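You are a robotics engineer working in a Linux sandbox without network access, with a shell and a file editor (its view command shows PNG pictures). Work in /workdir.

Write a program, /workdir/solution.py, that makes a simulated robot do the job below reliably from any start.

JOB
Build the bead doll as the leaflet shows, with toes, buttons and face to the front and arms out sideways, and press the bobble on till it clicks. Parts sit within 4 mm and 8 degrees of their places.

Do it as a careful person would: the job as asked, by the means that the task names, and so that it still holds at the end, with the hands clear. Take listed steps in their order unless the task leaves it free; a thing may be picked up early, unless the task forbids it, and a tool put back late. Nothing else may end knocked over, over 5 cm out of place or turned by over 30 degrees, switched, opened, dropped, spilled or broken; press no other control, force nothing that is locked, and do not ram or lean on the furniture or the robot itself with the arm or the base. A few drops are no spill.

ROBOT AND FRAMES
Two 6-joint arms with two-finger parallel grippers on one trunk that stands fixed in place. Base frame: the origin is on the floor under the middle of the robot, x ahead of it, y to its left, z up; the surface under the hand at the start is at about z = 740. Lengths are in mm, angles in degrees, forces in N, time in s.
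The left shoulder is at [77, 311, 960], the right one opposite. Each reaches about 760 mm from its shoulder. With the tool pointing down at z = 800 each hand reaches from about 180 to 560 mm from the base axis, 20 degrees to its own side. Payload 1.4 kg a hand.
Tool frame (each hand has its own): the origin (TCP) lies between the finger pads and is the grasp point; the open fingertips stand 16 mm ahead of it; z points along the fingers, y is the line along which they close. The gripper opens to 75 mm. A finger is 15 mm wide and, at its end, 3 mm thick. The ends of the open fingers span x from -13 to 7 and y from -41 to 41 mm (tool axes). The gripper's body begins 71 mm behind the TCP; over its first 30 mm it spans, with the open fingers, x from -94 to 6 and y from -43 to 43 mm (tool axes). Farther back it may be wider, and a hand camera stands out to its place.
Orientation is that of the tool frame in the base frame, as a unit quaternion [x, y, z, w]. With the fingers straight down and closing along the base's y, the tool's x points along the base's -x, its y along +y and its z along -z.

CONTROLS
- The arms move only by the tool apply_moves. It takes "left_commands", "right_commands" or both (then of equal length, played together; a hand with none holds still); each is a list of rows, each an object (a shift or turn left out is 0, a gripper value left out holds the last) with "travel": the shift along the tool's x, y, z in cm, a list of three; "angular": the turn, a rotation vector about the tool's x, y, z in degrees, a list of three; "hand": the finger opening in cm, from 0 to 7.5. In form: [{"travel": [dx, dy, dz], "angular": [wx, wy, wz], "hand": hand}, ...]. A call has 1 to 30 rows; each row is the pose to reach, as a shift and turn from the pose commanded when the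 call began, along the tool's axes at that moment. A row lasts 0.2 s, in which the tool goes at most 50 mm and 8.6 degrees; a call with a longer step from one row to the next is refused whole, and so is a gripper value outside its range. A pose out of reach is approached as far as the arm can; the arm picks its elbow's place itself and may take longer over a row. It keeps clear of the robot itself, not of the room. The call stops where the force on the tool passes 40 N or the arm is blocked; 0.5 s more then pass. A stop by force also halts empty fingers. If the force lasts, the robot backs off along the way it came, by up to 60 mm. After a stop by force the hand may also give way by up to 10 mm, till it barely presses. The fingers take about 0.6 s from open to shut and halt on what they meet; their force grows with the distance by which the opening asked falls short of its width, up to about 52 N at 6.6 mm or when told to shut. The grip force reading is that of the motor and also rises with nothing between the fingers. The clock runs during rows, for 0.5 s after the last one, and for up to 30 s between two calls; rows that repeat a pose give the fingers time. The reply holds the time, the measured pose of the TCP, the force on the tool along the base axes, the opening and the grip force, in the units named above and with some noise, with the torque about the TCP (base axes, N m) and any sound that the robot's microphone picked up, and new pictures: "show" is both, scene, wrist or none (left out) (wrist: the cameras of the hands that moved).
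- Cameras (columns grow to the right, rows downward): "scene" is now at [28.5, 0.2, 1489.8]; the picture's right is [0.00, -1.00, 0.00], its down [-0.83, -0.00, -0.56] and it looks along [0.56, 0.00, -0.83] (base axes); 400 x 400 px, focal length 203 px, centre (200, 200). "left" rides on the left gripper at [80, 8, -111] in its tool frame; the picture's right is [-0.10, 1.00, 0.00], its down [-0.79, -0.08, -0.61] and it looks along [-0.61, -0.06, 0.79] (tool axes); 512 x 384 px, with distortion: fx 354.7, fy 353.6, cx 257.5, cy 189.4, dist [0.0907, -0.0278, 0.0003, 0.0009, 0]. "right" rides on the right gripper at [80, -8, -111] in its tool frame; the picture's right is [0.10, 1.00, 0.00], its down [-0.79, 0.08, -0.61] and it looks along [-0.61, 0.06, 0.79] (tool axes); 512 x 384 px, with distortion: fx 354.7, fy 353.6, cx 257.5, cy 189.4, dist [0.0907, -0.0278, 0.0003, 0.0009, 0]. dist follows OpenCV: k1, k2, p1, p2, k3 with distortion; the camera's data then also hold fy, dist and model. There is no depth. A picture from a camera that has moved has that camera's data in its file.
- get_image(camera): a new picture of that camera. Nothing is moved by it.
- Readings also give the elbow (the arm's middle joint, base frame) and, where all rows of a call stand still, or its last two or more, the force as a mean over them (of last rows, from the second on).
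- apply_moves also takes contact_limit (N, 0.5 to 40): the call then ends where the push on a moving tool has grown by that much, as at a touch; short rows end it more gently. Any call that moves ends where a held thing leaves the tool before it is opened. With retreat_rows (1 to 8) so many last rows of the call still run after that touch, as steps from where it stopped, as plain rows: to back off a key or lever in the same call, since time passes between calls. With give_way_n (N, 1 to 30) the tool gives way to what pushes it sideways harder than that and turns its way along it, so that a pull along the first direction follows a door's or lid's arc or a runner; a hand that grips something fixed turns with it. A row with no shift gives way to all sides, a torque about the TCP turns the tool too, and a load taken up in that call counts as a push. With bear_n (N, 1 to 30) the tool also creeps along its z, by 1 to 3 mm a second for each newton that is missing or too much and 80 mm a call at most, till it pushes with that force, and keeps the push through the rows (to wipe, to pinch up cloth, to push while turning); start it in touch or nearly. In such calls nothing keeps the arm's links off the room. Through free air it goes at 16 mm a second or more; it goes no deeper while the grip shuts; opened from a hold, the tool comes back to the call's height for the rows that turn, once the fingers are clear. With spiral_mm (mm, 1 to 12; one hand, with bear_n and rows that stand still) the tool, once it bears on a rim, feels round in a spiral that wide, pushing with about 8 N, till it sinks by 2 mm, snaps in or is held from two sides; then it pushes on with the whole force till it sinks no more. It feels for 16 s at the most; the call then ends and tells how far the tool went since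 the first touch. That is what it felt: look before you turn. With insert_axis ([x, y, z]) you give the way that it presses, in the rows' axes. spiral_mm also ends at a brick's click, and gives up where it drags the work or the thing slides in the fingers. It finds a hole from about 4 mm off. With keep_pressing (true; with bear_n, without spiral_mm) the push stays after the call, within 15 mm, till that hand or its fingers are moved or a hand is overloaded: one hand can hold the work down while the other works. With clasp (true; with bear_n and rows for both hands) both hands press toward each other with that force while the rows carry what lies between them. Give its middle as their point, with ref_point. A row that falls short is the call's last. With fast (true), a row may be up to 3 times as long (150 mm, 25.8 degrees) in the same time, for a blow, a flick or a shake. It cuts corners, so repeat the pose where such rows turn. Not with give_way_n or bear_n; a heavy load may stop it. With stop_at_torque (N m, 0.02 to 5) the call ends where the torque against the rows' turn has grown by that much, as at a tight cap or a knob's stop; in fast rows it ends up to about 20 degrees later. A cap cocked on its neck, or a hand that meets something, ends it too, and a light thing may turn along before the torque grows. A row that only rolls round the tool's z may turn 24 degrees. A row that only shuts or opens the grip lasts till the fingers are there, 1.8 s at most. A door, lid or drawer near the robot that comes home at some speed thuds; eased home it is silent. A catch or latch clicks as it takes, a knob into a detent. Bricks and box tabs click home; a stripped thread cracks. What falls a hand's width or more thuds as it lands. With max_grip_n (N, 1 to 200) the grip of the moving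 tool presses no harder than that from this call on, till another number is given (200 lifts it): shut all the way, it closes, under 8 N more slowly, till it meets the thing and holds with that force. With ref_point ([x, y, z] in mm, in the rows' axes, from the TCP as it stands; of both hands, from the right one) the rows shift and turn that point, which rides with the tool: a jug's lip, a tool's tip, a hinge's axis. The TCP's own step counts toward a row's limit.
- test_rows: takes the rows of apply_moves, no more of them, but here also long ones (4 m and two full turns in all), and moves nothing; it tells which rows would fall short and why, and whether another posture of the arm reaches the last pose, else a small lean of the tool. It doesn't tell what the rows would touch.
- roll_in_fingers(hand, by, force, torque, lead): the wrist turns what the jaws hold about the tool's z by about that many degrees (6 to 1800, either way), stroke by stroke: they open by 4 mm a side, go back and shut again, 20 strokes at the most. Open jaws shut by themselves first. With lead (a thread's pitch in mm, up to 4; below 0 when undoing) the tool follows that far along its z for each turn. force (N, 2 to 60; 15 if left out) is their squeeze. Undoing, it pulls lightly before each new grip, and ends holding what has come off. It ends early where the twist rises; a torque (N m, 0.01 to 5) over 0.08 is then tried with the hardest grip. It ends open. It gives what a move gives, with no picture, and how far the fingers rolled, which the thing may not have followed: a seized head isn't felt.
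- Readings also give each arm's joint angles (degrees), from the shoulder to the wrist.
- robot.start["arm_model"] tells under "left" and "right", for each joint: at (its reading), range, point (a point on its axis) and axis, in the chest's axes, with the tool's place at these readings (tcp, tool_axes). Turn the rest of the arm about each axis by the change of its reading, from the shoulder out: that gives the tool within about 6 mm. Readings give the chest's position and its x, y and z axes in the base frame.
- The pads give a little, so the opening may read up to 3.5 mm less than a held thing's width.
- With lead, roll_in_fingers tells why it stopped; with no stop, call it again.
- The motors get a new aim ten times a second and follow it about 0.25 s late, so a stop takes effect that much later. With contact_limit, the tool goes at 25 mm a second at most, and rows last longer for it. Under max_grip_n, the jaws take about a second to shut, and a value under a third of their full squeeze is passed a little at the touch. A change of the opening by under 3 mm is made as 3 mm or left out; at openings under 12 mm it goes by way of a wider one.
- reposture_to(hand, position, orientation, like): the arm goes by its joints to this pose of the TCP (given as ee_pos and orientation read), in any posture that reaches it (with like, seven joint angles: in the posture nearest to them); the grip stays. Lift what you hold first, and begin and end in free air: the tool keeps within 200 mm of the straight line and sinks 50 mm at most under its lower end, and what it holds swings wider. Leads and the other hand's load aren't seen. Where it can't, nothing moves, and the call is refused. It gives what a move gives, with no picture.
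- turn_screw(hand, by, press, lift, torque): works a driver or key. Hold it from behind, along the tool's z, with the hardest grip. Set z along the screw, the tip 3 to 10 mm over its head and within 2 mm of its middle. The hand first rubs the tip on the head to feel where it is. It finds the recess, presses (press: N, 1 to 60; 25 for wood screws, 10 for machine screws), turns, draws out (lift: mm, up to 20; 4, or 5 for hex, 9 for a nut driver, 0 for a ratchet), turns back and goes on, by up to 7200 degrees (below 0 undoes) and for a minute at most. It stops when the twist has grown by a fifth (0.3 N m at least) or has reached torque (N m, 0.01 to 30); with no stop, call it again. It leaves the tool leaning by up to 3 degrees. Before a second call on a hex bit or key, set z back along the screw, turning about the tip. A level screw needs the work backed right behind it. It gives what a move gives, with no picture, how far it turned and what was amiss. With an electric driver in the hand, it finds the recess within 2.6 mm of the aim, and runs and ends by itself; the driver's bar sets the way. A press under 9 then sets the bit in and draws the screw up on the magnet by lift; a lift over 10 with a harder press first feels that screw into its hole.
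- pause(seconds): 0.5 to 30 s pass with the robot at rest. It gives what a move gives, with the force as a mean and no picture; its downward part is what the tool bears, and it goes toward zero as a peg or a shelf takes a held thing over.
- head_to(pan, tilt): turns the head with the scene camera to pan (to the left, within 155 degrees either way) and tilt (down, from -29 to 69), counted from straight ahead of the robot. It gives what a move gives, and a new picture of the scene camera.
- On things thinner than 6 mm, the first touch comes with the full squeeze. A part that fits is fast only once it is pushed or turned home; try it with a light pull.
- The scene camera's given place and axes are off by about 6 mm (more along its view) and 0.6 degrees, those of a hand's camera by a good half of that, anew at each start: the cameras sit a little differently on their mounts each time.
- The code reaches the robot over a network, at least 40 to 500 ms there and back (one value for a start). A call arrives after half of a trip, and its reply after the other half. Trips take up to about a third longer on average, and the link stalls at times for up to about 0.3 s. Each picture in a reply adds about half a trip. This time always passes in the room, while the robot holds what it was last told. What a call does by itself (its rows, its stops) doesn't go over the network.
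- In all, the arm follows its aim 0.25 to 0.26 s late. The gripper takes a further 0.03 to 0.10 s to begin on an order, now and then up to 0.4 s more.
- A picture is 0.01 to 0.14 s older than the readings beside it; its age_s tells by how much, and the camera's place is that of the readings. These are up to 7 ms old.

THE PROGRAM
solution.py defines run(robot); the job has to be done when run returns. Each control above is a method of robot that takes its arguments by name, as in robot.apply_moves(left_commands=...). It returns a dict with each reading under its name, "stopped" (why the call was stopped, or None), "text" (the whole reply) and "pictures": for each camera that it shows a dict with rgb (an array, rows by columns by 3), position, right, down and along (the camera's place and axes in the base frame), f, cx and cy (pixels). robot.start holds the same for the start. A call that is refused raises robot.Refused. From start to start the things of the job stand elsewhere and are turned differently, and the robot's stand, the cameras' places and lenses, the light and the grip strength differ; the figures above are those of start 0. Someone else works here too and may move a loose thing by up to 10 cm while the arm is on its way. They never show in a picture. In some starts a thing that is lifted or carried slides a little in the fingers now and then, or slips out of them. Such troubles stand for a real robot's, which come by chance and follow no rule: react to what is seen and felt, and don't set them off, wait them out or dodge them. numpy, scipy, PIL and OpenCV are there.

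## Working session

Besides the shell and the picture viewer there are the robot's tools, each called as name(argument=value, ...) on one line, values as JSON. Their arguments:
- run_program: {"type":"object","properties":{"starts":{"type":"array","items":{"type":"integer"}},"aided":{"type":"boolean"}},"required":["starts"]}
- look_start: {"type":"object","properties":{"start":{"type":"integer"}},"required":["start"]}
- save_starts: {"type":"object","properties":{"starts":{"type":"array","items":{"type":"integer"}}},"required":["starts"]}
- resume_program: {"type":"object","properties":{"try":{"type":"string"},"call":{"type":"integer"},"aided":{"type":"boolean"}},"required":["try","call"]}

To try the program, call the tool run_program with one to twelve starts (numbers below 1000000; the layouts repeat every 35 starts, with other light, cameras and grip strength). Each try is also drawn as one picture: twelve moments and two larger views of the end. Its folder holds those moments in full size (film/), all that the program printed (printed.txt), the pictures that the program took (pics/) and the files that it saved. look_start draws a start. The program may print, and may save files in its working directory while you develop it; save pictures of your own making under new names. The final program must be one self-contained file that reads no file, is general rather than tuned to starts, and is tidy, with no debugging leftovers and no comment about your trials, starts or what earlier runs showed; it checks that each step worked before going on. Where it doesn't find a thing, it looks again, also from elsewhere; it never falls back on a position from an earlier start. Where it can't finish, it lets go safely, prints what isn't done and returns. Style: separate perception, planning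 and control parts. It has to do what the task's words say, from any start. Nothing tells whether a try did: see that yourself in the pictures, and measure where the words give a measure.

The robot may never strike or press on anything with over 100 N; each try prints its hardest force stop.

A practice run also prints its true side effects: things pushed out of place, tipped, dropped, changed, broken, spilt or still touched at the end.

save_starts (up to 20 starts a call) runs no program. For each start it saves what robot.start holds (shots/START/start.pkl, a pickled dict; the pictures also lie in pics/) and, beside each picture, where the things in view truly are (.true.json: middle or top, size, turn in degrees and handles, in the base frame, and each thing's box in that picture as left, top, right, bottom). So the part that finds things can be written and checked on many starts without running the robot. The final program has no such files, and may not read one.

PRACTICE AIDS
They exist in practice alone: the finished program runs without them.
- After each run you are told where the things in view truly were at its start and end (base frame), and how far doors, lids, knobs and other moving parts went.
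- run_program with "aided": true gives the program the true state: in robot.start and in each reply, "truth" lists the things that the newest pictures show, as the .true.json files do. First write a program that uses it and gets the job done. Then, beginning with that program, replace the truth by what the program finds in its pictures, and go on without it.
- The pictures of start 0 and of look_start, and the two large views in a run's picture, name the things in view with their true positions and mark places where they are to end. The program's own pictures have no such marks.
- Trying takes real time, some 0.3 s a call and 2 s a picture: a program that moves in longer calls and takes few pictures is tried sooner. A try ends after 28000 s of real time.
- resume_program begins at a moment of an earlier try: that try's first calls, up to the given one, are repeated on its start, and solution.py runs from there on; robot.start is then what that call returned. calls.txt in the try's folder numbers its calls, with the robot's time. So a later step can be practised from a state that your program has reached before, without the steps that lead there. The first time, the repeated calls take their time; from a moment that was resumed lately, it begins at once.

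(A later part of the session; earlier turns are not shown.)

```bash
cd /workdir; cat src/world.py src/shapes.py
```

```text
from vision import *
# ---- begin
# ======================================================================================
# Perception, part 2: one Kalman filter for the errors of both arms and the poses of all parts
# ======================================================================================
def spread_of(across, upward, tilt, yaw):
    return np.diag([across, across, upward, tilt, tilt, yaw]) ** 2.0


def own_step(place):
    """The step of a pose along its own axes, for a shift of the room and a turn of it about the origin."""
    back = place[:3, :3].T
    return np.block([[back, -np.radians(back @ skew(place[:3, 3]))], [np.zeros((3, 3)), back]])


class Body:
    """A part. Its pose is in the room's frame, or in the tool's frame while a hand holds it."""

    seat, urgency = None, 0.0  # DEV

    def __init__(self, kind, slot):
        self.kind, self.slot = kind, slot
        self.place = self.holder = None
        self.mounted = self.fallen = self.aloft = False
        self.width, self.lay, self.troubles, self.corrections = 0.0, np.eye(3), [], 0
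        self.forget()

    def forget(self):
        self.faced, self.examined, self.sought = self.kind not in MARKED, False, False
        self.votes = np.zeros(len(YAWS))
        self.seen_from, self.misses, self.seat, self.urgency = [], 0, None, 0.0

    @property
    def solids(self):
        return SHAPES[self.kind] if self.faced else plain(self.kind)

    @property
    def front(self):
        """The likeliest turn from the part's frame to its front."""
        if self.faced:
            return 0.0
        return YAWS[np.where((YAWS % 180 == 0) | (self.kind != "bodice"), self.votes, -np.inf).argmax()]

    @property
    def confirmed(self):
        """Seen from places far enough apart to rule out a look-alike at another height."""
        return not self.misses and len(self.seen_from) > 1 and np.ptp(self.seen_from, axis=0).max() > 40


class Calibration:
    """Where the tool and the camera of one arm truly are, given its joint readings."""

    BASE, OFFSET, SCALE, SAG, MOUNT, LOCAL = (slice(6 * k, 6 * k + 6) for k in range(6))
    SPREAD = np.array([6, 6, 6, 0.5, 0.8, 0.5, 0.6, 0.8, 0.8, 3.2, 2.4, 2.6, *[0.007] * 6,
                       0, 0.06, 0.1, 0.3, 0.5, 0.5, 2, 2, 4.5, 0.3, 0.3, 0.3, 0.07, 0.07, 0.1, 0.15, 0.15, 0.15])
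    USUAL = np.array([20.0, 40.0, 70.0, 50.0, 90.0, 0.0])

    def __init__(self, start, side, first):
        self.chain = Chain(start, side)
        data = start["pictures"][side]
        axes = rotation(rotation_vector(np.c_[data["right"], data["down"], data["along"]]))
        self.nominal_mount = inverse(self.chain.tool) @ pose(data["position"], axes)
        self.values = np.zeros(len(self.SPREAD))
        self.values[4] = -1.0
        self.slot = slice(first, first + len(self.SPREAD))
        self.q, self.opening = self.chain.home, start[side + "_width"]

    @classmethod
    def covariance(cls):
        """An offset of the wrist's pitch turns the hand about the fingertips more than it shifts them."""
        factor = np.diag(cls.SPREAD)
        factor[0, 9] = 4.0 * cls.SPREAD[9]
        return factor @ factor.T

    def bend(self, q):
        v = self.values
        return v[self.OFFSET] + v[self.SCALE] * (q - self.USUAL) + v[self.SAG] * self.chain.load(q) + v[self.LOCAL]

    def base(self):
        pivot = pose(self.chain.base)
        return nudged(pivot, self.values[self.BASE]) @ inverse(pivot)

    def mount(self):
        return nudged(self.nominal_mount, self.values[self.MOUNT])

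    def tool(self, q=None):
        q = self.q if q is None else q
        return self.base() @ self.chain.pose(q + self.bend(q))

    def camera(self):
        return self.tool() @ self.mount()

    def posture(self, tools):
        """The joint readings at which the tool truly has these poses, and their room to the joints' limits."""
        q, room = self.chain.solve(inverse(self.base()) @ tools)
        near = np.minimum(room, self.chain.room(q) + 10) > 0
        q[near] -= self.bend(q[near] - self.bend(q[near]))
        return q, np.minimum(room, self.chain.room(q))

    def twists(self, camera):
        """How the tool, or the camera, moves in the room with each value: shift at the origin, and turn."""
        def about(points, axes):
            return np.hstack([np.radians(np.cross(points, axes)), axes]).T

        def free(frame):
            axes = frame[:3, :3].T
            return np.hstack([np.hstack([axes, np.zeros((3, 3))]).T, about(frame[:3, 3], axes)])

        base = self.base()
        _, points, axes = self.chain.forward(self.q + self.bend(self.q))
        joints = about(apply(base, points), axes @ base[:3, :3].T)
        return np.hstack([free(base @ pose(self.chain.base)), joints, joints * (self.q - self.USUAL),
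                          joints * self.chain.load(self.q), free(self.camera()) * camera, joints])


class World:
    FLOOR = np.diag([0.1, 0.1, 0.1, 0.4, 0.4, 0.4]) ** 2

    def __init__(self, start):
        size = len(Calibration.SPREAD)
        self.arms = {side: Calibration(start, side, k * size) for k, side in enumerate(SIDES)}
        self.covariance = np.kron(np.eye(2), Calibration.covariance())
        self.bodies = []

    def of_kind(self, kind):
        return [body for body in self.bodies if body.kind == kind]

    def held_by(self, side):
        return next((body for body in self.bodies if body.holder == side), None)

    def pose_of(self, body):
        return body.place if body.holder is None else self.arms[body.holder].tool() @ body.place

    def add(self, kind, place, spread):
        size = len(self.covariance)
        self.covariance = np.pad(self.covariance, (0, 6))
        self.bodies.append(Body(kind, slice(size, size + 6)))
        self.put(self.bodies[-1], place, spread)
        return self.bodies[-1]

    def put(self, body, place, spread, holder=None):
        """Forget what was known of a part's pose. The spread is along the room's axes."""
        body.place, body.holder = place, holder
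        self.covariance[body.slot] = self.covariance[:, body.slot] = 0
        self.loosen([body], spread)

    def remove(self, body):
        self.bodies.remove(body)
        keep = np.delete(np.arange(len(self.covariance)), body.slot)
        self.covariance = self.covariance[np.ix_(keep, keep)]
        for number, other in enumerate(self.bodies[::-1]):
            other.slot = slice(len(keep) - 6 * number - 6, len(keep) - 6 * number)

    def loosen(self, bodies, spread, frame=None):
        """Some parts may have moved as one, about the first one's origin or along the axes of a frame."""
        frame = pose(self.pose_of(bodies[0])[:3, 3]) if frame is None else frame
        slope = np.zeros((len(self.covariance), 6))
        for body in bodies:
            slope[body.slot] = own_step(inverse(frame) @ self.pose_of(body))
        self.covariance += slope @ spread @ slope.T

    def transfer(self, body, holder):
        """A hand takes a part, or lets it go, without moving it."""
        side, place = holder or body.holder, self.pose_of(body)
        change = np.eye(len(self.covariance))
        change[body.slot, self.arms[side].slot] = (-1 if holder else 1) * own_step(place) @ self.arms[side].twists(False)
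        self.covariance = change @ self.covariance @ change.T
        body.place, body.holder = inverse(self.arms[side].tool()) @ place if holder else place, holder

    def constrain(self, misfit, bodies, tolerances):
        """Take in that a function of these parts' poses is zero, within the tolerances."""
        now, slope = misfit(*[body.place for body in bodies]), np.zeros((len(tolerances), len(self.covariance)))
        for body in bodies:
            for column, step in enumerate(np.eye(6) * 0.01, body.slot.start):
                places = [nudged(other.place, step) if other is body else other.place for other in bodies]
                slope[:, column] = (misfit(*places) - now) / 0.01
        gain = np.linalg.solve(slope @ self.covariance @ slope.T + np.diag(tolerances) ** 2, slope @ self.covariance).T
        self.correct(-gain @ now)
        self.covariance -= gain @ (slope @ self.covariance)

    def correct(self, change):
        for arm in self.arms.values():
            arm.values += change[arm.slot]
        for body in self.bodies:
            body.place = nudged(body.place, change[body.slot])

    def reframe(self, body, relative):
        """Move a part by a pose in its own frame, and keep what is known of its errors."""
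        change = np.eye(len(self.covariance))
        change[body.slot, body.slot] = own_step(relative)
        body.place, self.covariance = body.place @ relative, change @ self.covariance @ change.T

    def spin(self, body, angle, doubt):
        """Turn a part's frame about its axis, to where its front has been found."""
        self.reframe(body, upright((0, 0, 0), angle))
        last = body.slot.stop - 1
        self.covariance[last] = self.covariance[:, last] = 0
        self.covariance[last, last] = doubt ** 2

    def move_arm(self, side, q, opening):
        """The arm is at a new posture: the part of its error that no model explains has changed a little."""
        arm = self.arms[side]
        kept = np.exp(-(np.linalg.norm(q - arm.q) / 35) ** 1.3)
        local = np.arange(len(self.covariance))[arm.slot][arm.LOCAL]
        arm.values[arm.LOCAL] *= kept
        self.covariance[local] *= kept
        self.covariance[:, local] *= kept
        self.covariance[local, local] += (1 - kept ** 2) * arm.SPREAD[arm.LOCAL] ** 2
        arm.q, arm.opening = q, opening

    def slope(self, side, place, holder=None, slot=None):
        """How a pose seen by a camera changes with the state, as a step along its own axes."""
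        to_own = own_step(place)
        slope = np.zeros((6, len(self.covariance)))
        slope[:, self.arms[side].slot] -= to_own @ self.arms[side].twists(True)
        if holder is not None:
            slope[:, self.arms[holder].slot] += to_own @ self.arms[holder].twists(False)
        if slot is not None:
            slope[:, slot] += np.eye(6)
        return slope

    def expect(self, side, body):
        """A part's pose in a camera's frame, and its slope. A body of None stands for that hand's fingers."""
        if body is None:
            place, slope = self.arms[side].tool(), self.slope(side, self.arms[side].tool(), side)
        else:
            place, slope = self.pose_of(body), self.slope(side, self.pose_of(body), body.holder, body.slot)
        return inverse(self.arms[side].camera()) @ place, slope

    def spread_seen(self, side, body):
        place, slope = self.expect(side, body)
        return place, slope @ self.covariance @ slope.T + self.FLOOR

    def surprise(self, side, body, fit):
        """Squared Mahalanobis distance between a fit and what was expected."""
        place, spread = self.spread_seen(side, body)
        step = step_between(place, fit.place)
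        return step @ np.linalg.solve(np.eye(6) + fit.information @ spread, fit.information @ step)

    def absorb(self, side, body, fit):
        """Update the state with a fit, relinearising once."""
        soften = np.linalg.inv(np.eye(6) + fit.information @ self.FLOOR)
        information, pull = soften @ fit.information, soften @ fit.pull
        done = np.zeros(len(self.covariance))
        for _ in range(2):
            place, slope = self.expect(side, body)
            gain = self.covariance @ slope.T @ np.linalg.inv(information @ slope @ self.covariance @ slope.T + np.eye(6))
            change = gain @ (pull + information @ (step_between(place, fit.linearised) + slope @ done)) - done
            done += change
            self.correct(change)
        self.covariance -= gain @ (information @ slope @ self.covariance)
        self.covariance = (self.covariance + self.covariance.T) / 2
from geometry import *
from functools import lru_cache
from collections import namedtuple
from scipy.spatial import ConvexHull
# ---- begin
# ======================================================================================
# Shapes: every part is a few convex solids. Its hole runs along z and its front faces -y.
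# ======================================================================================
TABLE = 740.0

# A paint is given against the table top, by how magenta, how warm and how bright it is (see log_colour),
# followed by the spread of each. Rivals are paints that are easily mistaken for it.
PAINTS = {
    "red": (0.5, 0.28, -0.6, 0.15, 0.13, 0.5), "auburn": (0.16, 0.32, -0.6, 0.075, 0.12, 0.45),
    "walnut": (0.08, -0.045, -0.85, 0.035, 0.085, 0.35), "white": (0.05, -0.14, 0.2, 0.028, 0.05, 0.45),
    "pink": (0.34, -0.05, 0.0, 0.095, 0.075, 0.42), "purple": (0.51, -0.36, -0.35, 0.125, 0.09, 0.45),
    "skin": (0.066, 0.025, 0.0, 0.025, 0.05, 0.38), "green": (-0.32, -0.28, -0.45, 0.12, 0.075, 0.45),
    "teal": (-0.27, -0.65, -0.45, 0.12, 0.17, 0.45), "yellow": (-0.36, 0.42, -0.2, 0.14, 0.15, 0.42),
    "beech": (-0.007, 0.05, -0.25, 0.04, 0.055, 0.4), "black": (0.04, -0.28, -1.4, 0.06, 0.14, 0.5),
    "hole": (0.1, -0.2, -1.5, 0.6, 0.6, 0.65), "rose": (0.3, 0.04, -0.2, 0.14, 0.1, 0.5),
    "limb": (0.066, 0.025, -0.1, 0.028, 0.05, 0.38), "hollow": (0.1, -0.2, -1.5, 0.6, 0.6, 0.65),
    "table": (0.0, 0.0, 0.0, 0.021, 0.04, 0.32),
}
RIVALS = {"purple": "pink", "pink": "purple", "red": "pink", "limb": "walnut"}
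PAINT_NAMES = list(PAINTS)
PAINT_TABLE = np.array(list(PAINTS.values()), np.float32)
BEVELS = unit(np.array([d for d in np.ndindex(3, 3, 3) if d != (1, 1, 1)]) - 1.0)


class Solid:
    """A convex solid of one paint. A mark is a small spot that shows which way a part faces."""

    def __init__(self, paint, corners, mark=False):
        self.paint, self.corners, self.mark = PAINT_NAMES.index(paint), np.asarray(corners, float), mark
        self.planes = np.unique(np.round(ConvexHull(self.corners).equations, 4), axis=0).astype(np.float32)
        self.centre = (self.corners.min(0) + self.corners.max(0)) / 2
        self.radius = np.linalg.norm(self.corners - self.centre, axis=1).max()

    def hit(self, origin, rays):
        """Distance along each ray to the solid, infinite where it misses."""
        found = np.full(len(rays), np.inf)
        offset = self.centre - origin
        near = np.flatnonzero(offset @ offset - (rays @ offset) ** 2 < self.radius ** 2)
        if len(near):
            slope = rays[near].astype(np.float32) @ self.planes[:, :3].T
            depth = -(self.planes[:, :3] @ origin + self.planes[:, 3]).astype(np.float32)
            with np.errstate(divide="ignore", invalid="ignore"):
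                crossing = depth / slope
            enter = np.where(slope < 0, crossing, 0).max(1)
            found[near] = np.where(enter < np.where(slope >= 0, crossing, np.inf).min(1), enter, np.inf)
        return found

    def skin(self, spacing):
        """Points strewn over the surface."""
        low, high = self.corners.min(0), self.corners.max(0)
        grid = np.stack(np.meshgrid(*[np.linspace(a, b, int((b - a) / spacing) + 2) for a, b in zip(low, high)]), -1)
        grid = grid.reshape(-1, 3)
        height = grid @ self.planes[:, :3].T + self.planes[:, 3]
        gap = height.max(1)
        points = (grid - gap[:, None] * self.planes[height.argmax(1), :3])[np.abs(gap) < 0.6 * spacing]
        return np.vstack([self.corners, points])


def lathe(profile, at=(0, 0, 0), sides=32, arc=None):
    a = np.radians(np.linspace(0, 360, sides, endpoint=False) if arc is None else np.linspace(*arc, sides))
    return np.vstack([np.c_[r * np.cos(a), r * np.sin(a), np.full(sides, z)] for r, z in profile]) + at


def ball(radius, at, low=-0.99, high=0.99, sides=24, rings=11):
    a = np.linspace(np.arcsin(low), np.arcsin(high), rings)
    return lathe(zip(np.cos(a), np.sin(a)), sides=sides) * radius + at


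def block(low, high):
    return np.array([np.where(pick, high, low) for pick in np.ndindex(2, 2, 2)], float)


def peg(radius, foot, top, x=0.0):
    return Solid("beech", lathe([(radius, foot), (radius, top - 3.5), (0.7, top)], (x, 0, 0), 16))


def hole(height, radius=3.4, x=0.0):
    return Solid("hole", lathe([(radius, height - 0.15), (radius, height + 0.15)], (x, 0, 0), 16))


def limb(a, b, radius):
    return Solid("limb", np.vstack([ball(radius, end, sides=12, rings=7) for end in (a, b)]))


def spot(paint, size, radius, angle, height):
    """A mark on a round part, at an angle from its front."""
    return Solid(paint, apply(upright((0, 0, height), angle), ball(size, (0, -radius, 0), sides=10, rings=5)), True)


def part_shapes():
    both = (-1, 1)
    petals = np.radians(np.arange(30, 390, 60))
    return {
        "plinth": [Solid("walnut", lathe([(54.8, 0), (54.8, 8.1)], sides=48)),
                   Solid("walnut", lathe([(50.1, 8.1), (50.1, 14.4), (48.7, 15.2)], sides=48)),
                   *[peg(2.9, 15.2, 85, 15 * s) for s in both]],
        "rest": [Solid("walnut", block((-64.3, -24.4, 0), (64.3, 24.4, 9))),
                 *[Solid("beech", lathe([(4.45, 9), (4.45, 51.4)], (26 * s, 0, 0), 16)) for s in both],
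                 *[peg(2.6, 51.4, 65, 26 * s) for s in both]],
        "shoe": [Solid("red", lathe([(10.2, 0), (10.2, 12.7), (8.7, 14.1)])),
                 Solid("red", ball((9.5, 12.2, 7.4), (0, -17.5, 3.8), low=-0.5)), hole(14.1, 3.6),
                 spot("yellow", (2.8, 2.8, 1.5), 18.4, 0, 11.7)],
        "stocking": [Solid("white", lathe([(9, 0), (9, 34.4), (8.4, 35)], sides=24)), hole(35), hole(0),
                     *[Solid("black", lathe([(9.1, z), (9.1, z + 3.4)], sides=24)) for z in (3.3, 11.3, 19.3, 27.3)]],
        "skirt": [Solid("teal", lathe([(28.75, 0), (28.75, 11.3), (19.9, 39), (16.7, 39.9)])), peg(2.9, 39.9, 175),
                  Solid("white", lathe([(29.05, 3.2), (29.05, 7.2)])),
                  *[spot("white", (2, 1.2, 2), 24.9 - 1.1 * np.cos(a), face + 11.3 * np.sin(a), 24 + 4.9 * np.cos(a))
                    for a in petals for face in (0, 180)]],
        "flounce": [Solid("pink", lathe([(24.85, 0), (24.85, 7.5), (15.2, 14.3), (11.4, 14.6)])), hole(14.6, 4)],
        "sash": [Solid("yellow", lathe([(14.2, 0), (14.2, 6.8), (12.7, 8.2)])), hole(8.2)],
        "bodice": [Solid("purple", lathe([(13.1, 0), (15.25, 14.6), (15.4, 32.3), (12.7, 35.2)])),
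                   Solid("purple", block((-31, -4.45, 13.8), (31, 4.45, 19.3))), hole(35.2),
                   *[peg(2.6, 19.3, 34.1, 27 * s) for s in both],
                   *[spot("white", 2.1, r, 0, z) for r, z in ((14, 8.8), (15, 17.7), (15, 26.6))]],
        "arm": [Solid("purple", ball(9.6, (0, 0, 7.4), -0.77, 0.77)), hole(14.8, 3.2), hole(0, 3.2),
                limb((11.1, 0, 5.3), (16.5, 0, -6.5), 4.2), limb((16.5, 0, -6.5), (20.5, 0, -30.8), 4.2),
                Solid("limb", ball(5.3, (20.6, 0, -32.5), sides=16, rings=7))],
        "ruff": [Solid("white", lathe([(18.9, 0), (20.6, 4.7), (19.2, 6.9)])), hole(6.9)],
        "head": [Solid("skin", ball(19, (0, 0, 15.8), -0.83, 0.84, 32, 13)), hole(31.7),
                 *[spot("black", (1.7, 1.3, 2.2), 18.4, 19 * s, 17.2) for s in both],
                 *[spot("rose", 1.9, 18.3, 32 * s, 12) for s in both], spot("red", (3, 1.2, 1.3), 17.6, 0, 9.3)],
        "wig": [Solid("auburn", lathe([(22.4, 18.2), (18.9, 27), (11.8, 33.3)])),
                Solid("auburn", lathe([(24, 0), (22.4, 18.2)], sides=22, arc=(-24, 204))), hole(33.3),
                Solid("hollow", block((-18.5, -10.3, -0.3), (18.5, -9.6, 18))),
                *[Solid("auburn", ball((2.7, 2.7, 9.6), (20.4 * s, -11.7, 9.1), sides=12, rings=7)) for s in both]],
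        "hat": [Solid("green", lathe([(27, 0), (27, 1.8), (14.5, 4)])),
                Solid("green", lathe([(14.5, 1.8), (14.5, 13.3), (12.4, 15.5)])),
                Solid("yellow", lathe([(15.1, 2), (15.1, 7.5)])), hole(15.5)],
        "bobble": [Solid("red", ball(9.7, (0, 0, 8.5), -0.875, 0.995, 32, 13))],
    }


SHAPES = part_shapes()

# How many there are of each kind, the paints of its bulk, and the turn after which it looks the same again
# (0: any). Kinds that are easily told apart come first.
Kind = namedtuple("Kind", "count paints period")
KINDS = {
    "skirt": Kind(1, ("teal",), 180), "hat": Kind(1, ("green", "yellow"), 0), "wig": Kind(1, ("auburn",), 360),
    "bodice": Kind(1, ("purple",), 360), "plinth": Kind(1, ("walnut",), 180), "flounce": Kind(1, ("pink",), 0),
    "sash": Kind(1, ("yellow",), 0), "shoe": Kind(2, ("red",), 360), "bobble": Kind(1, ("red",), 0),
    "ruff": Kind(1, ("white",), 0), "stocking": Kind(2, ("white", "black"), 0), "head": Kind(1, ("skin",), 360),
    "rest": Kind(1, ("walnut",), 180), "arm": Kind(2, ("purple", "limb"), 360),
}
MARKED = ("plinth", "skirt", "bodice", "head", "wig")
SHAPED = ("wig", "bodice", "shoe", "rest", "arm")
# The radius up to which a part is round: only what lies beyond it tells how the part is turned.
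CORES = {"arm": 10.0, "shoe": 10.6, "bodice": 16.0}
YAWS = np.arange(0.0, 360.0, 4.0)
POST = 51.4
STAND = Solid("black", block((-100, -450, 0), (162, 450, 856)))


@lru_cache(None)
def bulk(kind):
    return [solid for solid in SHAPES[kind] if PAINT_NAMES[solid.paint] in KINDS[kind].paints and not solid.mark]


@lru_cache(None)
def plain(kind):
    """What can be fitted of a part while it is not known which way it faces."""
    return bulk(kind) if kind in ("plinth", "skirt") else [solid for solid in SHAPES[kind] if not solid.mark]


@lru_cache(None)
def middle_of(kind):
    return np.average([solid.centre for solid in bulk(kind)], axis=0,
                      weights=[ConvexHull(solid.corners).volume for solid in bulk(kind)])


@lru_cache(None)
def attitudes(kind):
    """The poses in which a part rests on a table at the origin, the usual one first."""
    found = [pose(Z * POST, turn(Y, 2.0)) if kind == "arm" else pose()]
    if kind in ("plinth", "rest", "bobble"):
        return found
    planes = ConvexHull(np.vstack([solid.corners for solid in SHAPES[kind] if not solid.mark])).equations
    heights = -(planes[:, :3] @ middle_of(kind) + planes[:, 3])
    feet = middle_of(kind) + heights[:, None] * planes[:, :3]
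    stable = (feet @ planes[:, :3].T + planes[:, 3]).max(1) < 0.1
    for plane in planes[stable][np.argsort(heights[stable])]:
        ups = np.array([place[2, :3] for place in found])
        if kind in SHAPED:
            apart = np.arccos(np.clip(ups @ -plane[:3], -1, 1))
        else:
            apart = np.abs(np.arccos(ups[:, 2]) - np.arccos(np.clip(-plane[2], -1, 1)))
        if apart.min() > 0.75 and -plane[3] < 50:
            axes = Rotation.align_vectors([Z], [-plane[:3]])[0].as_matrix()
            found.append(pose(-plane[3] * Z - axes @ middle_of(kind) * [1, 1, 0], axes))
    return found[:2] if kind == "stocking" else found


@lru_cache(None)
def skin_points(kind):
    spacing = 7.0 if kind in ("plinth", "rest") else 3.5
    points = np.vstack([solid.skin(spacing if solid.radius > 45 else 3.5) for solid in SHAPES[kind] if not solid.mark])
    return points[np.sort(np.unique(np.round(points / 3.0), axis=0, return_index=True)[1])]


# The hand, in the tool's frame. A finger is given by sections: z, x from, x to, y from, y to.
OPEN = 75.0
FINGER = ((15.7, -6.0, 5.8, 0.0, 2.9), (-11.1, -29.5, 5.8, 0.75, 7.2), (-62.0, -76.0, 6.2, 4.15, 27.3))
CAMERA_BOX = {"left": (87.0, 8.0, -120.0), "right": (87.0, -8.0, -120.0)}


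def finger_corners(lower, upper):
    return np.array([(x, y, section[0]) for section in (lower, upper) for x in section[1:3] for y in section[3:]])


@lru_cache(64)
def finger_shape(opening):
    return [Solid("black", (finger_corners(*FINGER[i:i + 2]) + Y * opening / 2) * [1, sign, 1])
            for sign in (-1, 1) for i in (0, 1)]


@lru_cache(64)
def palm_shape(opening):
    half = opening / 2 + 28
    return [Solid("black", block((-97, -half, -84), (9, half, -66))),
            Solid("black", lathe([(30, -200), (30, -84)], (-44, 0, 0), 12))]
```

```bash
cd /workdir; sed -n 1,290p src/planning.py
```

```text
from world import *
from scipy.spatial import cKDTree
from scipy.spatial.distance import cdist
import heapq
# ---- begin
# ======================================================================================
# Planning, part 1: free space and ways through it. The robot is a set of balls (x, y, z, radius).
# ======================================================================================
def balls(points, radius):
    points = np.reshape(points, (-1, 3))
    return np.c_[points, np.full(len(points), radius)]


def thinned(points, spacing):
    return points[np.unique(np.round(points / spacing), axis=0, return_index=True)[1]]


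@lru_cache(None)
def finger_balls():
    tip, root = finger_shape(0)[2:]
    return np.vstack([balls(thinned(tip.skin(2.5), 1.8), 0.8), balls(thinned(root.skin(4.5), 4.5), 1.6)])


def hand_balls(side, opening, fine=True):
    camera, half = np.array(CAMERA_BOX[side]), opening / 2
    body = [balls([(-44, 0, z) for z in range(-110, -200, -22)], 36), balls(camera, 22),
            balls(np.linspace((-10, 0, -122), camera, 5), 16)]
    if not fine:
        return np.vstack([*body, *[balls([(x, sign * (half + y), z) for sign in (-1, 1)], radius) for x, y, z, radius in
                                   ((-5, 2, 2, 17), (-18, 8, -28, 30), (-15, 12, -68, 32), (-70, 12, -70, 34))]])
    finger = finger_balls() + [0, half, 0, 0]
    palm = [(x, y, -77) for x in np.linspace(-88, 0, 9) for y in np.linspace(-half - 19, half + 19, 9)]
    return np.vstack([finger, finger * [1, -1, 1, 1], balls(palm, 13), *body])


def link_balls(arm, q):
    """Balls along the arm, from the foot of its shoulder to the wrist."""
    _, points, axes = arm.chain.forward(q + arm.bend(q))
    foot, shoulder, elbow, knuckle = np.moveaxis(points[..., :4, :], -2, 0)
    wrist, swing = apply(arm.chain.pose(q + arm.bend(q)), np.array([[-44, 0, -166.3]]))[..., 0, :], axes[..., 4, :]
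    centres = [foot - 50 * Z, foot, *np.linspace(shoulder, elbow, 7), *np.linspace(elbow, knuckle, 7)[1:],
               (knuckle + wrist) / 2 + 45 * swing, wrist + 60 * swing, wrist]
    return apply(arm.base(), np.stack(centres, -2)), np.array([62] * 3 + [46] * 6 + [42] * 6 + [38] * 3)


class Space:
    """What one arm has to keep clear of: the parts, the furniture, and the robot itself."""

    AROUND = turn(Z, np.arange(0.0, 360.0, 10.0))[:, :2, 0]
    # The links of one arm keep this much farther from the other arm than their balls tell.
    BERTH = np.r_[np.full(15, 24.0), 12, 12, 12]

    def __init__(self, world, side, without=(), other_posture=None):
        self.side, self.arm = side, world.arms[side]
        standing = [body for body in world.bodies if body.holder != side and body not in without]
        self.tree = cKDTree(np.vstack([np.zeros(3), *[apply(world.pose_of(body), skin_points(body.kind))
                                                      for body in standing]]))
        corners = [world.pose_of(body)[:2, 3] for body in world.bodies] + [(60, 300), (60, -300), (420, 0)]
        self.extent = (np.array(corners) @ self.AROUND.T).max(0)
        other = world.arms[opposite(side)]
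        q = other.q if other_posture is None else other_posture
        hand, (links, radii) = hand_balls(opposite(side), other.opening, False), link_balls(other, q)
        self.other = np.vstack([apply(other.tool(q), hand[:, :3]), links]), np.r_[hand[:, 3], radii + self.BERTH]

    def room_gaps(self, points, radii):
        """Clearance to what is not modelled: the leaflet leans back behind the parts, and the robot's stand is near."""
        x, y, z = np.moveaxis(points, -1, 0)
        outside = (points[..., :2] @ self.AROUND.T - self.extent).max(-1)
        leaflet = np.maximum(0.84 * (75 + 0.65 * (z - TABLE) - outside), z - 1040)
        stand = np.hypot(np.maximum(x - 159, 0), np.maximum(z - 856, 0))
        stand = np.minimum(stand, np.maximum(x - 50, np.abs(y) - 130)) - radii
        return np.minimum(leaflet - radii, np.maximum(stand - 10, stand / 5)).min(-1)

    def limbs(self, q, opening):
        """For each posture: the centres of the balls of the hand and then of the arm, and their radii."""
        hand, (links, radii) = hand_balls(self.side, opening, False), link_balls(self.arm, q)
        return apply(self.arm.tool(q), hand[:, :3]), hand[:, 3], links, radii

    def apart(self, q, opening):
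        """For each posture: the clearance to the other arm."""
        hand, hand_radii, links, radii = self.limbs(q, opening)
        radii = np.r_[hand_radii, (radii + self.BERTH)[8:]]
        return self.between(np.concatenate([hand, links[:, 8:]], 1), radii, *self.other)

    def gaps(self, q, opening, load=None, reach=16.0):
        """For each posture: the clearance of the arm and its load to the parts, up to reach, and to the table."""
        fine, (hand, hand_radii, links, link_radii) = hand_balls(self.side, opening), self.limbs(q, opening)
        if load is not None:
            fine = np.vstack([fine, balls(apply(load.place, thinned(skin_points(load.kind), 4.0)), 1.5)])
        body, radii = np.concatenate([hand, links[:, 8:]], 1), np.r_[hand_radii, link_radii[8:]]
        gaps = np.minimum(self.room_gaps(body, radii), self.apart(q, opening) - 12)
        own = np.linalg.norm(hand[:, :, None] - links[:, None, :8], axis=-1) - hand_radii[:, None] - link_radii[:8]
        gaps = np.minimum(np.minimum(gaps, own.min((1, 2)) - 4), reach)
        points = apply(self.arm.tool(q), fine[:, :3])
        for group, sizes in ((points[:, fine[:, 3] < 5], fine[fine[:, 3] < 5, 3]),
                             (points[:, fine[:, 3] >= 5], fine[fine[:, 3] >= 5, 3] + 4), (links[:, 8:], link_radii[8:] + 5)):
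            live = gaps > 0
            distance = self.tree.query(group[live], distance_upper_bound=reach + sizes.max())[0]
            gaps[live] = np.minimum(gaps[live], (distance - sizes).min(1, initial=reach))
        low = np.minimum((points[..., 2] - (fine[:, 3] + 6) * (fine[:, 3] > 5)).min(1), (links[..., 2] - link_radii).min(1))
        return gaps, low - TABLE

    @staticmethod
    def between(points, radii, others, other_radii):
        distance = cdist(points.reshape(-1, 3), others).reshape(len(points), -1, len(others))
        return (distance - radii[:, None] - other_radii).min((1, 2))


class Route:
    """The search for a way from one posture to another through free air. The clearance has to grow with the
    distance from both ends, once that is more than narrow. Away from the ends the way keeps to a height."""

    def __init__(self, space, ends, opening, load, narrow, height):
        self.space, self.arm, self.ends, self.opening, self.load = space, space.arm, np.array(ends), opening, load
        self.narrow, self.height, self.chance = narrow, height, np.random.default_rng(0)
        self.end_gaps, self.tools = self.gaps(self.ends), self.arm.tool(self.ends)

    @staticmethod
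    def length(a, b):
        return np.linalg.norm((a - b) * [7, 8, 6, 4, 3, 1.5], axis=-1)

    def gaps(self, q):
        return np.minimum(*self.space.gaps(q, self.opening, self.load, 25.0))

    def high(self, q):
        at, tips = self.arm.tool(q)[:, :3, 3], self.tools[:, :3, 3]
        ramps = tips[:, 2] - 12 + 0.7 * np.maximum(cdist(at[:, :2], tips[:, :2]) - 25, 0)
        return at[:, 2] > np.minimum(ramps.min(1), TABLE + self.height)

    def needed(self, q):
        beyond = np.maximum(self.length(q[:, None], self.ends) - self.narrow, 0)
        return np.minimum(20, (self.end_gaps - 2 + 0.05 * beyond).min(1))

    def free(self, a, b):
        way = np.linspace(b, a, int(self.length(a, b) / 14) + 2)
        return self.high(way).all() and all((self.gaps(way[k::4]) >= self.needed(way[k::4])).all()
                                            for k in range(min(4, len(way))))

    def over(self):
        """A way by one or two postures above the ends, or None."""
        backs = unit(np.cross(Z, self.tools[:, :3, 1]))
        nodes, room = self.arm.posture(np.vstack([shifted(self.tools, Z * up + backs * back) for back in (0, 60)
                                                  for up in (0, 45, 90, 135, 180) if up or back]))
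        nodes, known = np.vstack([self.ends, nodes[(room > 2) & self.high(nodes) & (self.gaps(nodes) > 20)]]), {}
        lengths = self.length(nodes[:, None], nodes)
        totals = lengths[0, 2:, None] + 0.8 * lengths[2:, 2:] + lengths[1, 2:]
        for a, b in np.array(np.unravel_index(totals.ravel().argsort(), totals.shape)).T + 2:
            edges = [(0, a), (1, b), (a, b)][:2 + (a != b)]
            if all(known.get(edge, True) for edge in edges):
                for edge in edges:
                    known[edge] = edge in known or self.free(*nodes[list(edge)])
                    if not known[edge]:
                        break
                else:
                    return [nodes[a], nodes[b], self.ends[1]][int(a == b):]

    def grown(self, rounds):
        """A way by two random trees that grow towards each other, or None."""
        def nearest(tree, q):
            return tree[self.length(np.array([branch[-1] for branch in tree]), q).argmin()]

        trees = [[[end]] for end in self.ends]
        for count in range(rounds):
            own, other = trees[count % 2], trees[1 - count % 2]
            aside = self.chance.uniform(0.3, 1.8) * self.chance.normal([0, -12, -12, 0, 0, 0], [12, 12, 14, 20, 20, 20])
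            target = own[0][0] + self.chance.uniform(-0.2, 1.0) * (other[0][0] - own[0][0]) + aside
            target = np.clip(target, self.arm.chain.low + 3, self.arm.chain.high - 3)
            branch = nearest(own, target)
            step = branch[-1] + (target - branch[-1]) * min(1, self.chance.uniform(40, 260) / self.length(target, branch[-1]))
            if self.free(branch[-1], step):
                own.append([*branch, step])
                meeting = nearest(other, step)
                if self.free(step, meeting[-1]):
                    return self.shortened((own[-1] + meeting[::-1])[::1 - count % 2 * 2])

    def shortened(self, way):
        if len(way) < 3:
            return way[1:]
        skip = next((k for k in range(len(way) - 1, 1, -1) if self.free(way[0], way[k])), 1)
        return [way[skip], *self.shortened(way[skip:])]

    def solve(self, rounds):
        return [self.ends[1]] if self.free(*self.ends) else self.over() or self.grown(rounds)


def viewpoints(world, side, other_posture, targets, across=None, facing=None, near=190.0):
    """Postures from which a hand's camera sees some points well, each with a cost. The line of sight is to be
    at right angles to across, or opposite to facing, if these are given."""
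    arm, space, middle = world.arms[side], Space(world, side, (), other_posture), targets.mean(0)
    grid = np.meshgrid(np.arange(0, 360, 15.0), [-30, -15, 0, 15, 30, 45, 60], [22.0, 33.0], [-18.0, 0.0, 18.0],
                       near + np.array([0, 35, 70, 110, 160]))
    heading, pitch, ahead, aside, distance = (values.ravel() for values in grid)
    axes = tool_axes(heading, pitch)
    sight = (axes @ turn(Y, -ahead) @ turn(X, aside))[:, :, 2]
    cameras = middle - distance[:, None] * sight
    q, room = arm.posture(pose(cameras - axes @ arm.mount()[:3, 3], axes))
    cost = (distance / 100 + np.abs(aside) / 60 + ((sight[:, 2] + 0.5) / 0.35) ** 2 + np.clip(12 - room, 0, 12) / 12
            + np.linalg.norm(q - arm.q, axis=1) / 400)
    if across is not None:
        cost += 3 * (unit(sight[:, :2]) @ unit(across[:2])) ** 2
    if facing is not None:
        cost += 3 * (1 + unit(sight[:, :2]) @ unit(facing[:2]))
    usable = np.flatnonzero((room > 4) & ((ahead < 30) | (aside == 0)))
    usable = usable[np.argsort(cost[usable])][:400]
    other = world.arms[opposite(side)]
    screens = [(other.tool(other_posture), finger_shape(round(other.opening)) + palm_shape(round(other.opening)))]
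    screens += [(pose(), [STAND])]
    screens += [(body.place, bulk(body.kind)) for body in world.bodies
                if not body.holder and 45 < np.linalg.norm(body.place[:3, 3] - middle) < 130]
    found = []
    for batch in np.array_split(usable, len(usable) // 40 + 1):
        for k in batch[np.minimum(*space.gaps(q[batch], OPEN)) > 14] if len(batch) else ():
            offsets = targets - cameras[k]
            hit = cast([(shifted(place, -cameras[k]), solids) for place, solids in screens], unit(offsets))[0]
            hidden = np.mean(hit < np.linalg.norm(offsets, axis=1) - 3)
            found.append((cost[k] + 5 * hidden + max(0, 60 - space.apart(q[k][None], OPEN)[0]) / 15, k))
        if len(found) > 25:
            break
    return [(cost, side, q[k]) for cost, k in sorted(found)[:4]]


# ======================================================================================
# Planning, part 2: grips, and the fewest moves that bring a part to where it belongs
# ======================================================================================
PAD = np.array([0.0, 0.0, 10.5])
AZIMUTHS = np.arange(0.0, 360.0, 10.0)

# A way to grip: the point between the pads, the width there, the height under which the fingertips may not go,
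# how far the fingers may close off the part's x (or y), a lean of the axis that is gripped round, how far the
# fingers stay back, and a cost.
Hold = namedtuple("Hold", "centre width floor off_x off_y lean back cost", defaults=(0, 180, -1, 0, 0, 0))
HOLDS = {
    "shoe": [Hold((0, 0, 8), 20.4, 0, 20), Hold((0, -9.7, 6), 39.8, 0, -1, 0, cost=1.5),
             Hold((0, 0, 8), 21.0, 0, 40, cost=8.0)],
    "stocking": [Hold((0, 0, 24), 18), Hold((0, 0, 11), 18, cost=3.0), Hold((0, 0, 33), 18, cost=3.0)],
    "skirt": [Hold((0, 0, 100), 5.8), Hold((0, 0, 125), 5.8, cost=0.4)],
    "flounce": [Hold((0, 0, 4), 49.7)],
    "sash": [Hold((0, 0, 4), 28.4)],
    "bodice": [Hold((0, 0, 25), 30.8, 0, -1, 50)],
    "arm": [Hold((0, 0, 7.4), 19.2, -9, -1, 40), Hold((0, 0, 7.4), 14.8, -99, 0, lean=90, back=1, cost=1.5),
            Hold((0, 0, 7.4), 17.2, -99, 30, lean=90, back=1, cost=6.0),
            Hold((3, 0, 7.4), 25.5, 0, 40, cost=4.0),
            Hold((18, 0, -15.6), 8.4, -99, lean=-9.3, back=2, cost=1.5),
            Hold((18.9, 0, -21), 8.4, -99, lean=-9.3, back=2, cost=1.5),
            Hold((18.2, 0, -17), 8.4, -99, 20, lean=-9.3, back=4.5, cost=5.0)],
    "ruff": [Hold((0, 0, 4), 41)],
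    "head": [Hold((0, 0, 15.8), 38)],
    "wig": [Hold((0, 0, 13), 45.8, 0, 20), Hold((0, 0, 22), 44.4, 16, cost=2.0)],
    "hat": [Hold((0, 0, 10), 29.6, 3), Hold((0, 0, 1), 54, -9, cost=6.0)],
    "bobble": [Hold((0, 0, 8.5), 19.4)],
}


class Grips:
    """Poses of the tool in a part's frame, by column (a hold and a pitch) and azimuth."""

    def __init__(self, kind, pitches):
        tools, self.widths, costs = [], [], []
        tree, top = cKDTree(skin_points(kind)), skin_points(kind)[:, 2].max()
        for hold in HOLDS[kind]:
            off_x = np.abs(AZIMUTHS % 180 - 90)
            allowed = (off_x <= hold.off_x) | (90 - off_x <= hold.off_y)
            hand = hand_balls("left", hold.width + 9)
            for pitch in pitches:
                tool = pose(hold.centre, turn(Y, hold.lean) @ tool_axes(AZIMUTHS, pitch)) @ pose(-PAD - hold.back * Z)
                tips = apply(tool[0], np.array([(x, 0, FINGER[0][0]) for x in FINGER[0][1:3]]))[:, 2]
                tool = shifted(tool, Z * max(0, hold.floor + 1.8 - tips.min()) * (-45 < pitch < 75))
                tool = shifted(tool, Z * min(0, top - 1.8 - tips.max()) * (not -135 < pitch < 135))
                gaps = (tree.query(apply(tool, hand[:, :3]), distance_upper_bound=45)[0] - hand[:, 3]).min(1)
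                tools.append(tool)
                self.widths.append(hold.width)
                costs.append(np.where(allowed & (gaps > 1.0), hold.cost + 2 / np.maximum(gaps, 0.1) - 0.5, np.inf))
        self.tools, self.costs = np.array(tools), np.array(costs)


@lru_cache(None)
def grips(kind, all_round):
    return Grips(kind, np.r_[np.arange(-180.0, 180.0, 10.0) if all_round else np.arange(-30.0, 71.0, 10.0), 45, 55, 57.5])


class Stop:
    """A pose in which a part can be let go. It is reached straight down from rise, and may drop the last bit.
    A peg is given as the part that it belongs to and the height of its tip."""

    def __init__(self, place, rise=35.0, cost=0.0, drop=0.0, peg=None):
        self.place, self.rise, self.cost, self.drop, self.peg = place, rise, cost, drop, peg

    def shares_peg(self, other):
        return bool(self.peg and other.peg and self.peg[0] is other.peg[0]
                    and np.linalg.norm(self.place[:2, 3] - other.place[:2, 3]) < 8)
```

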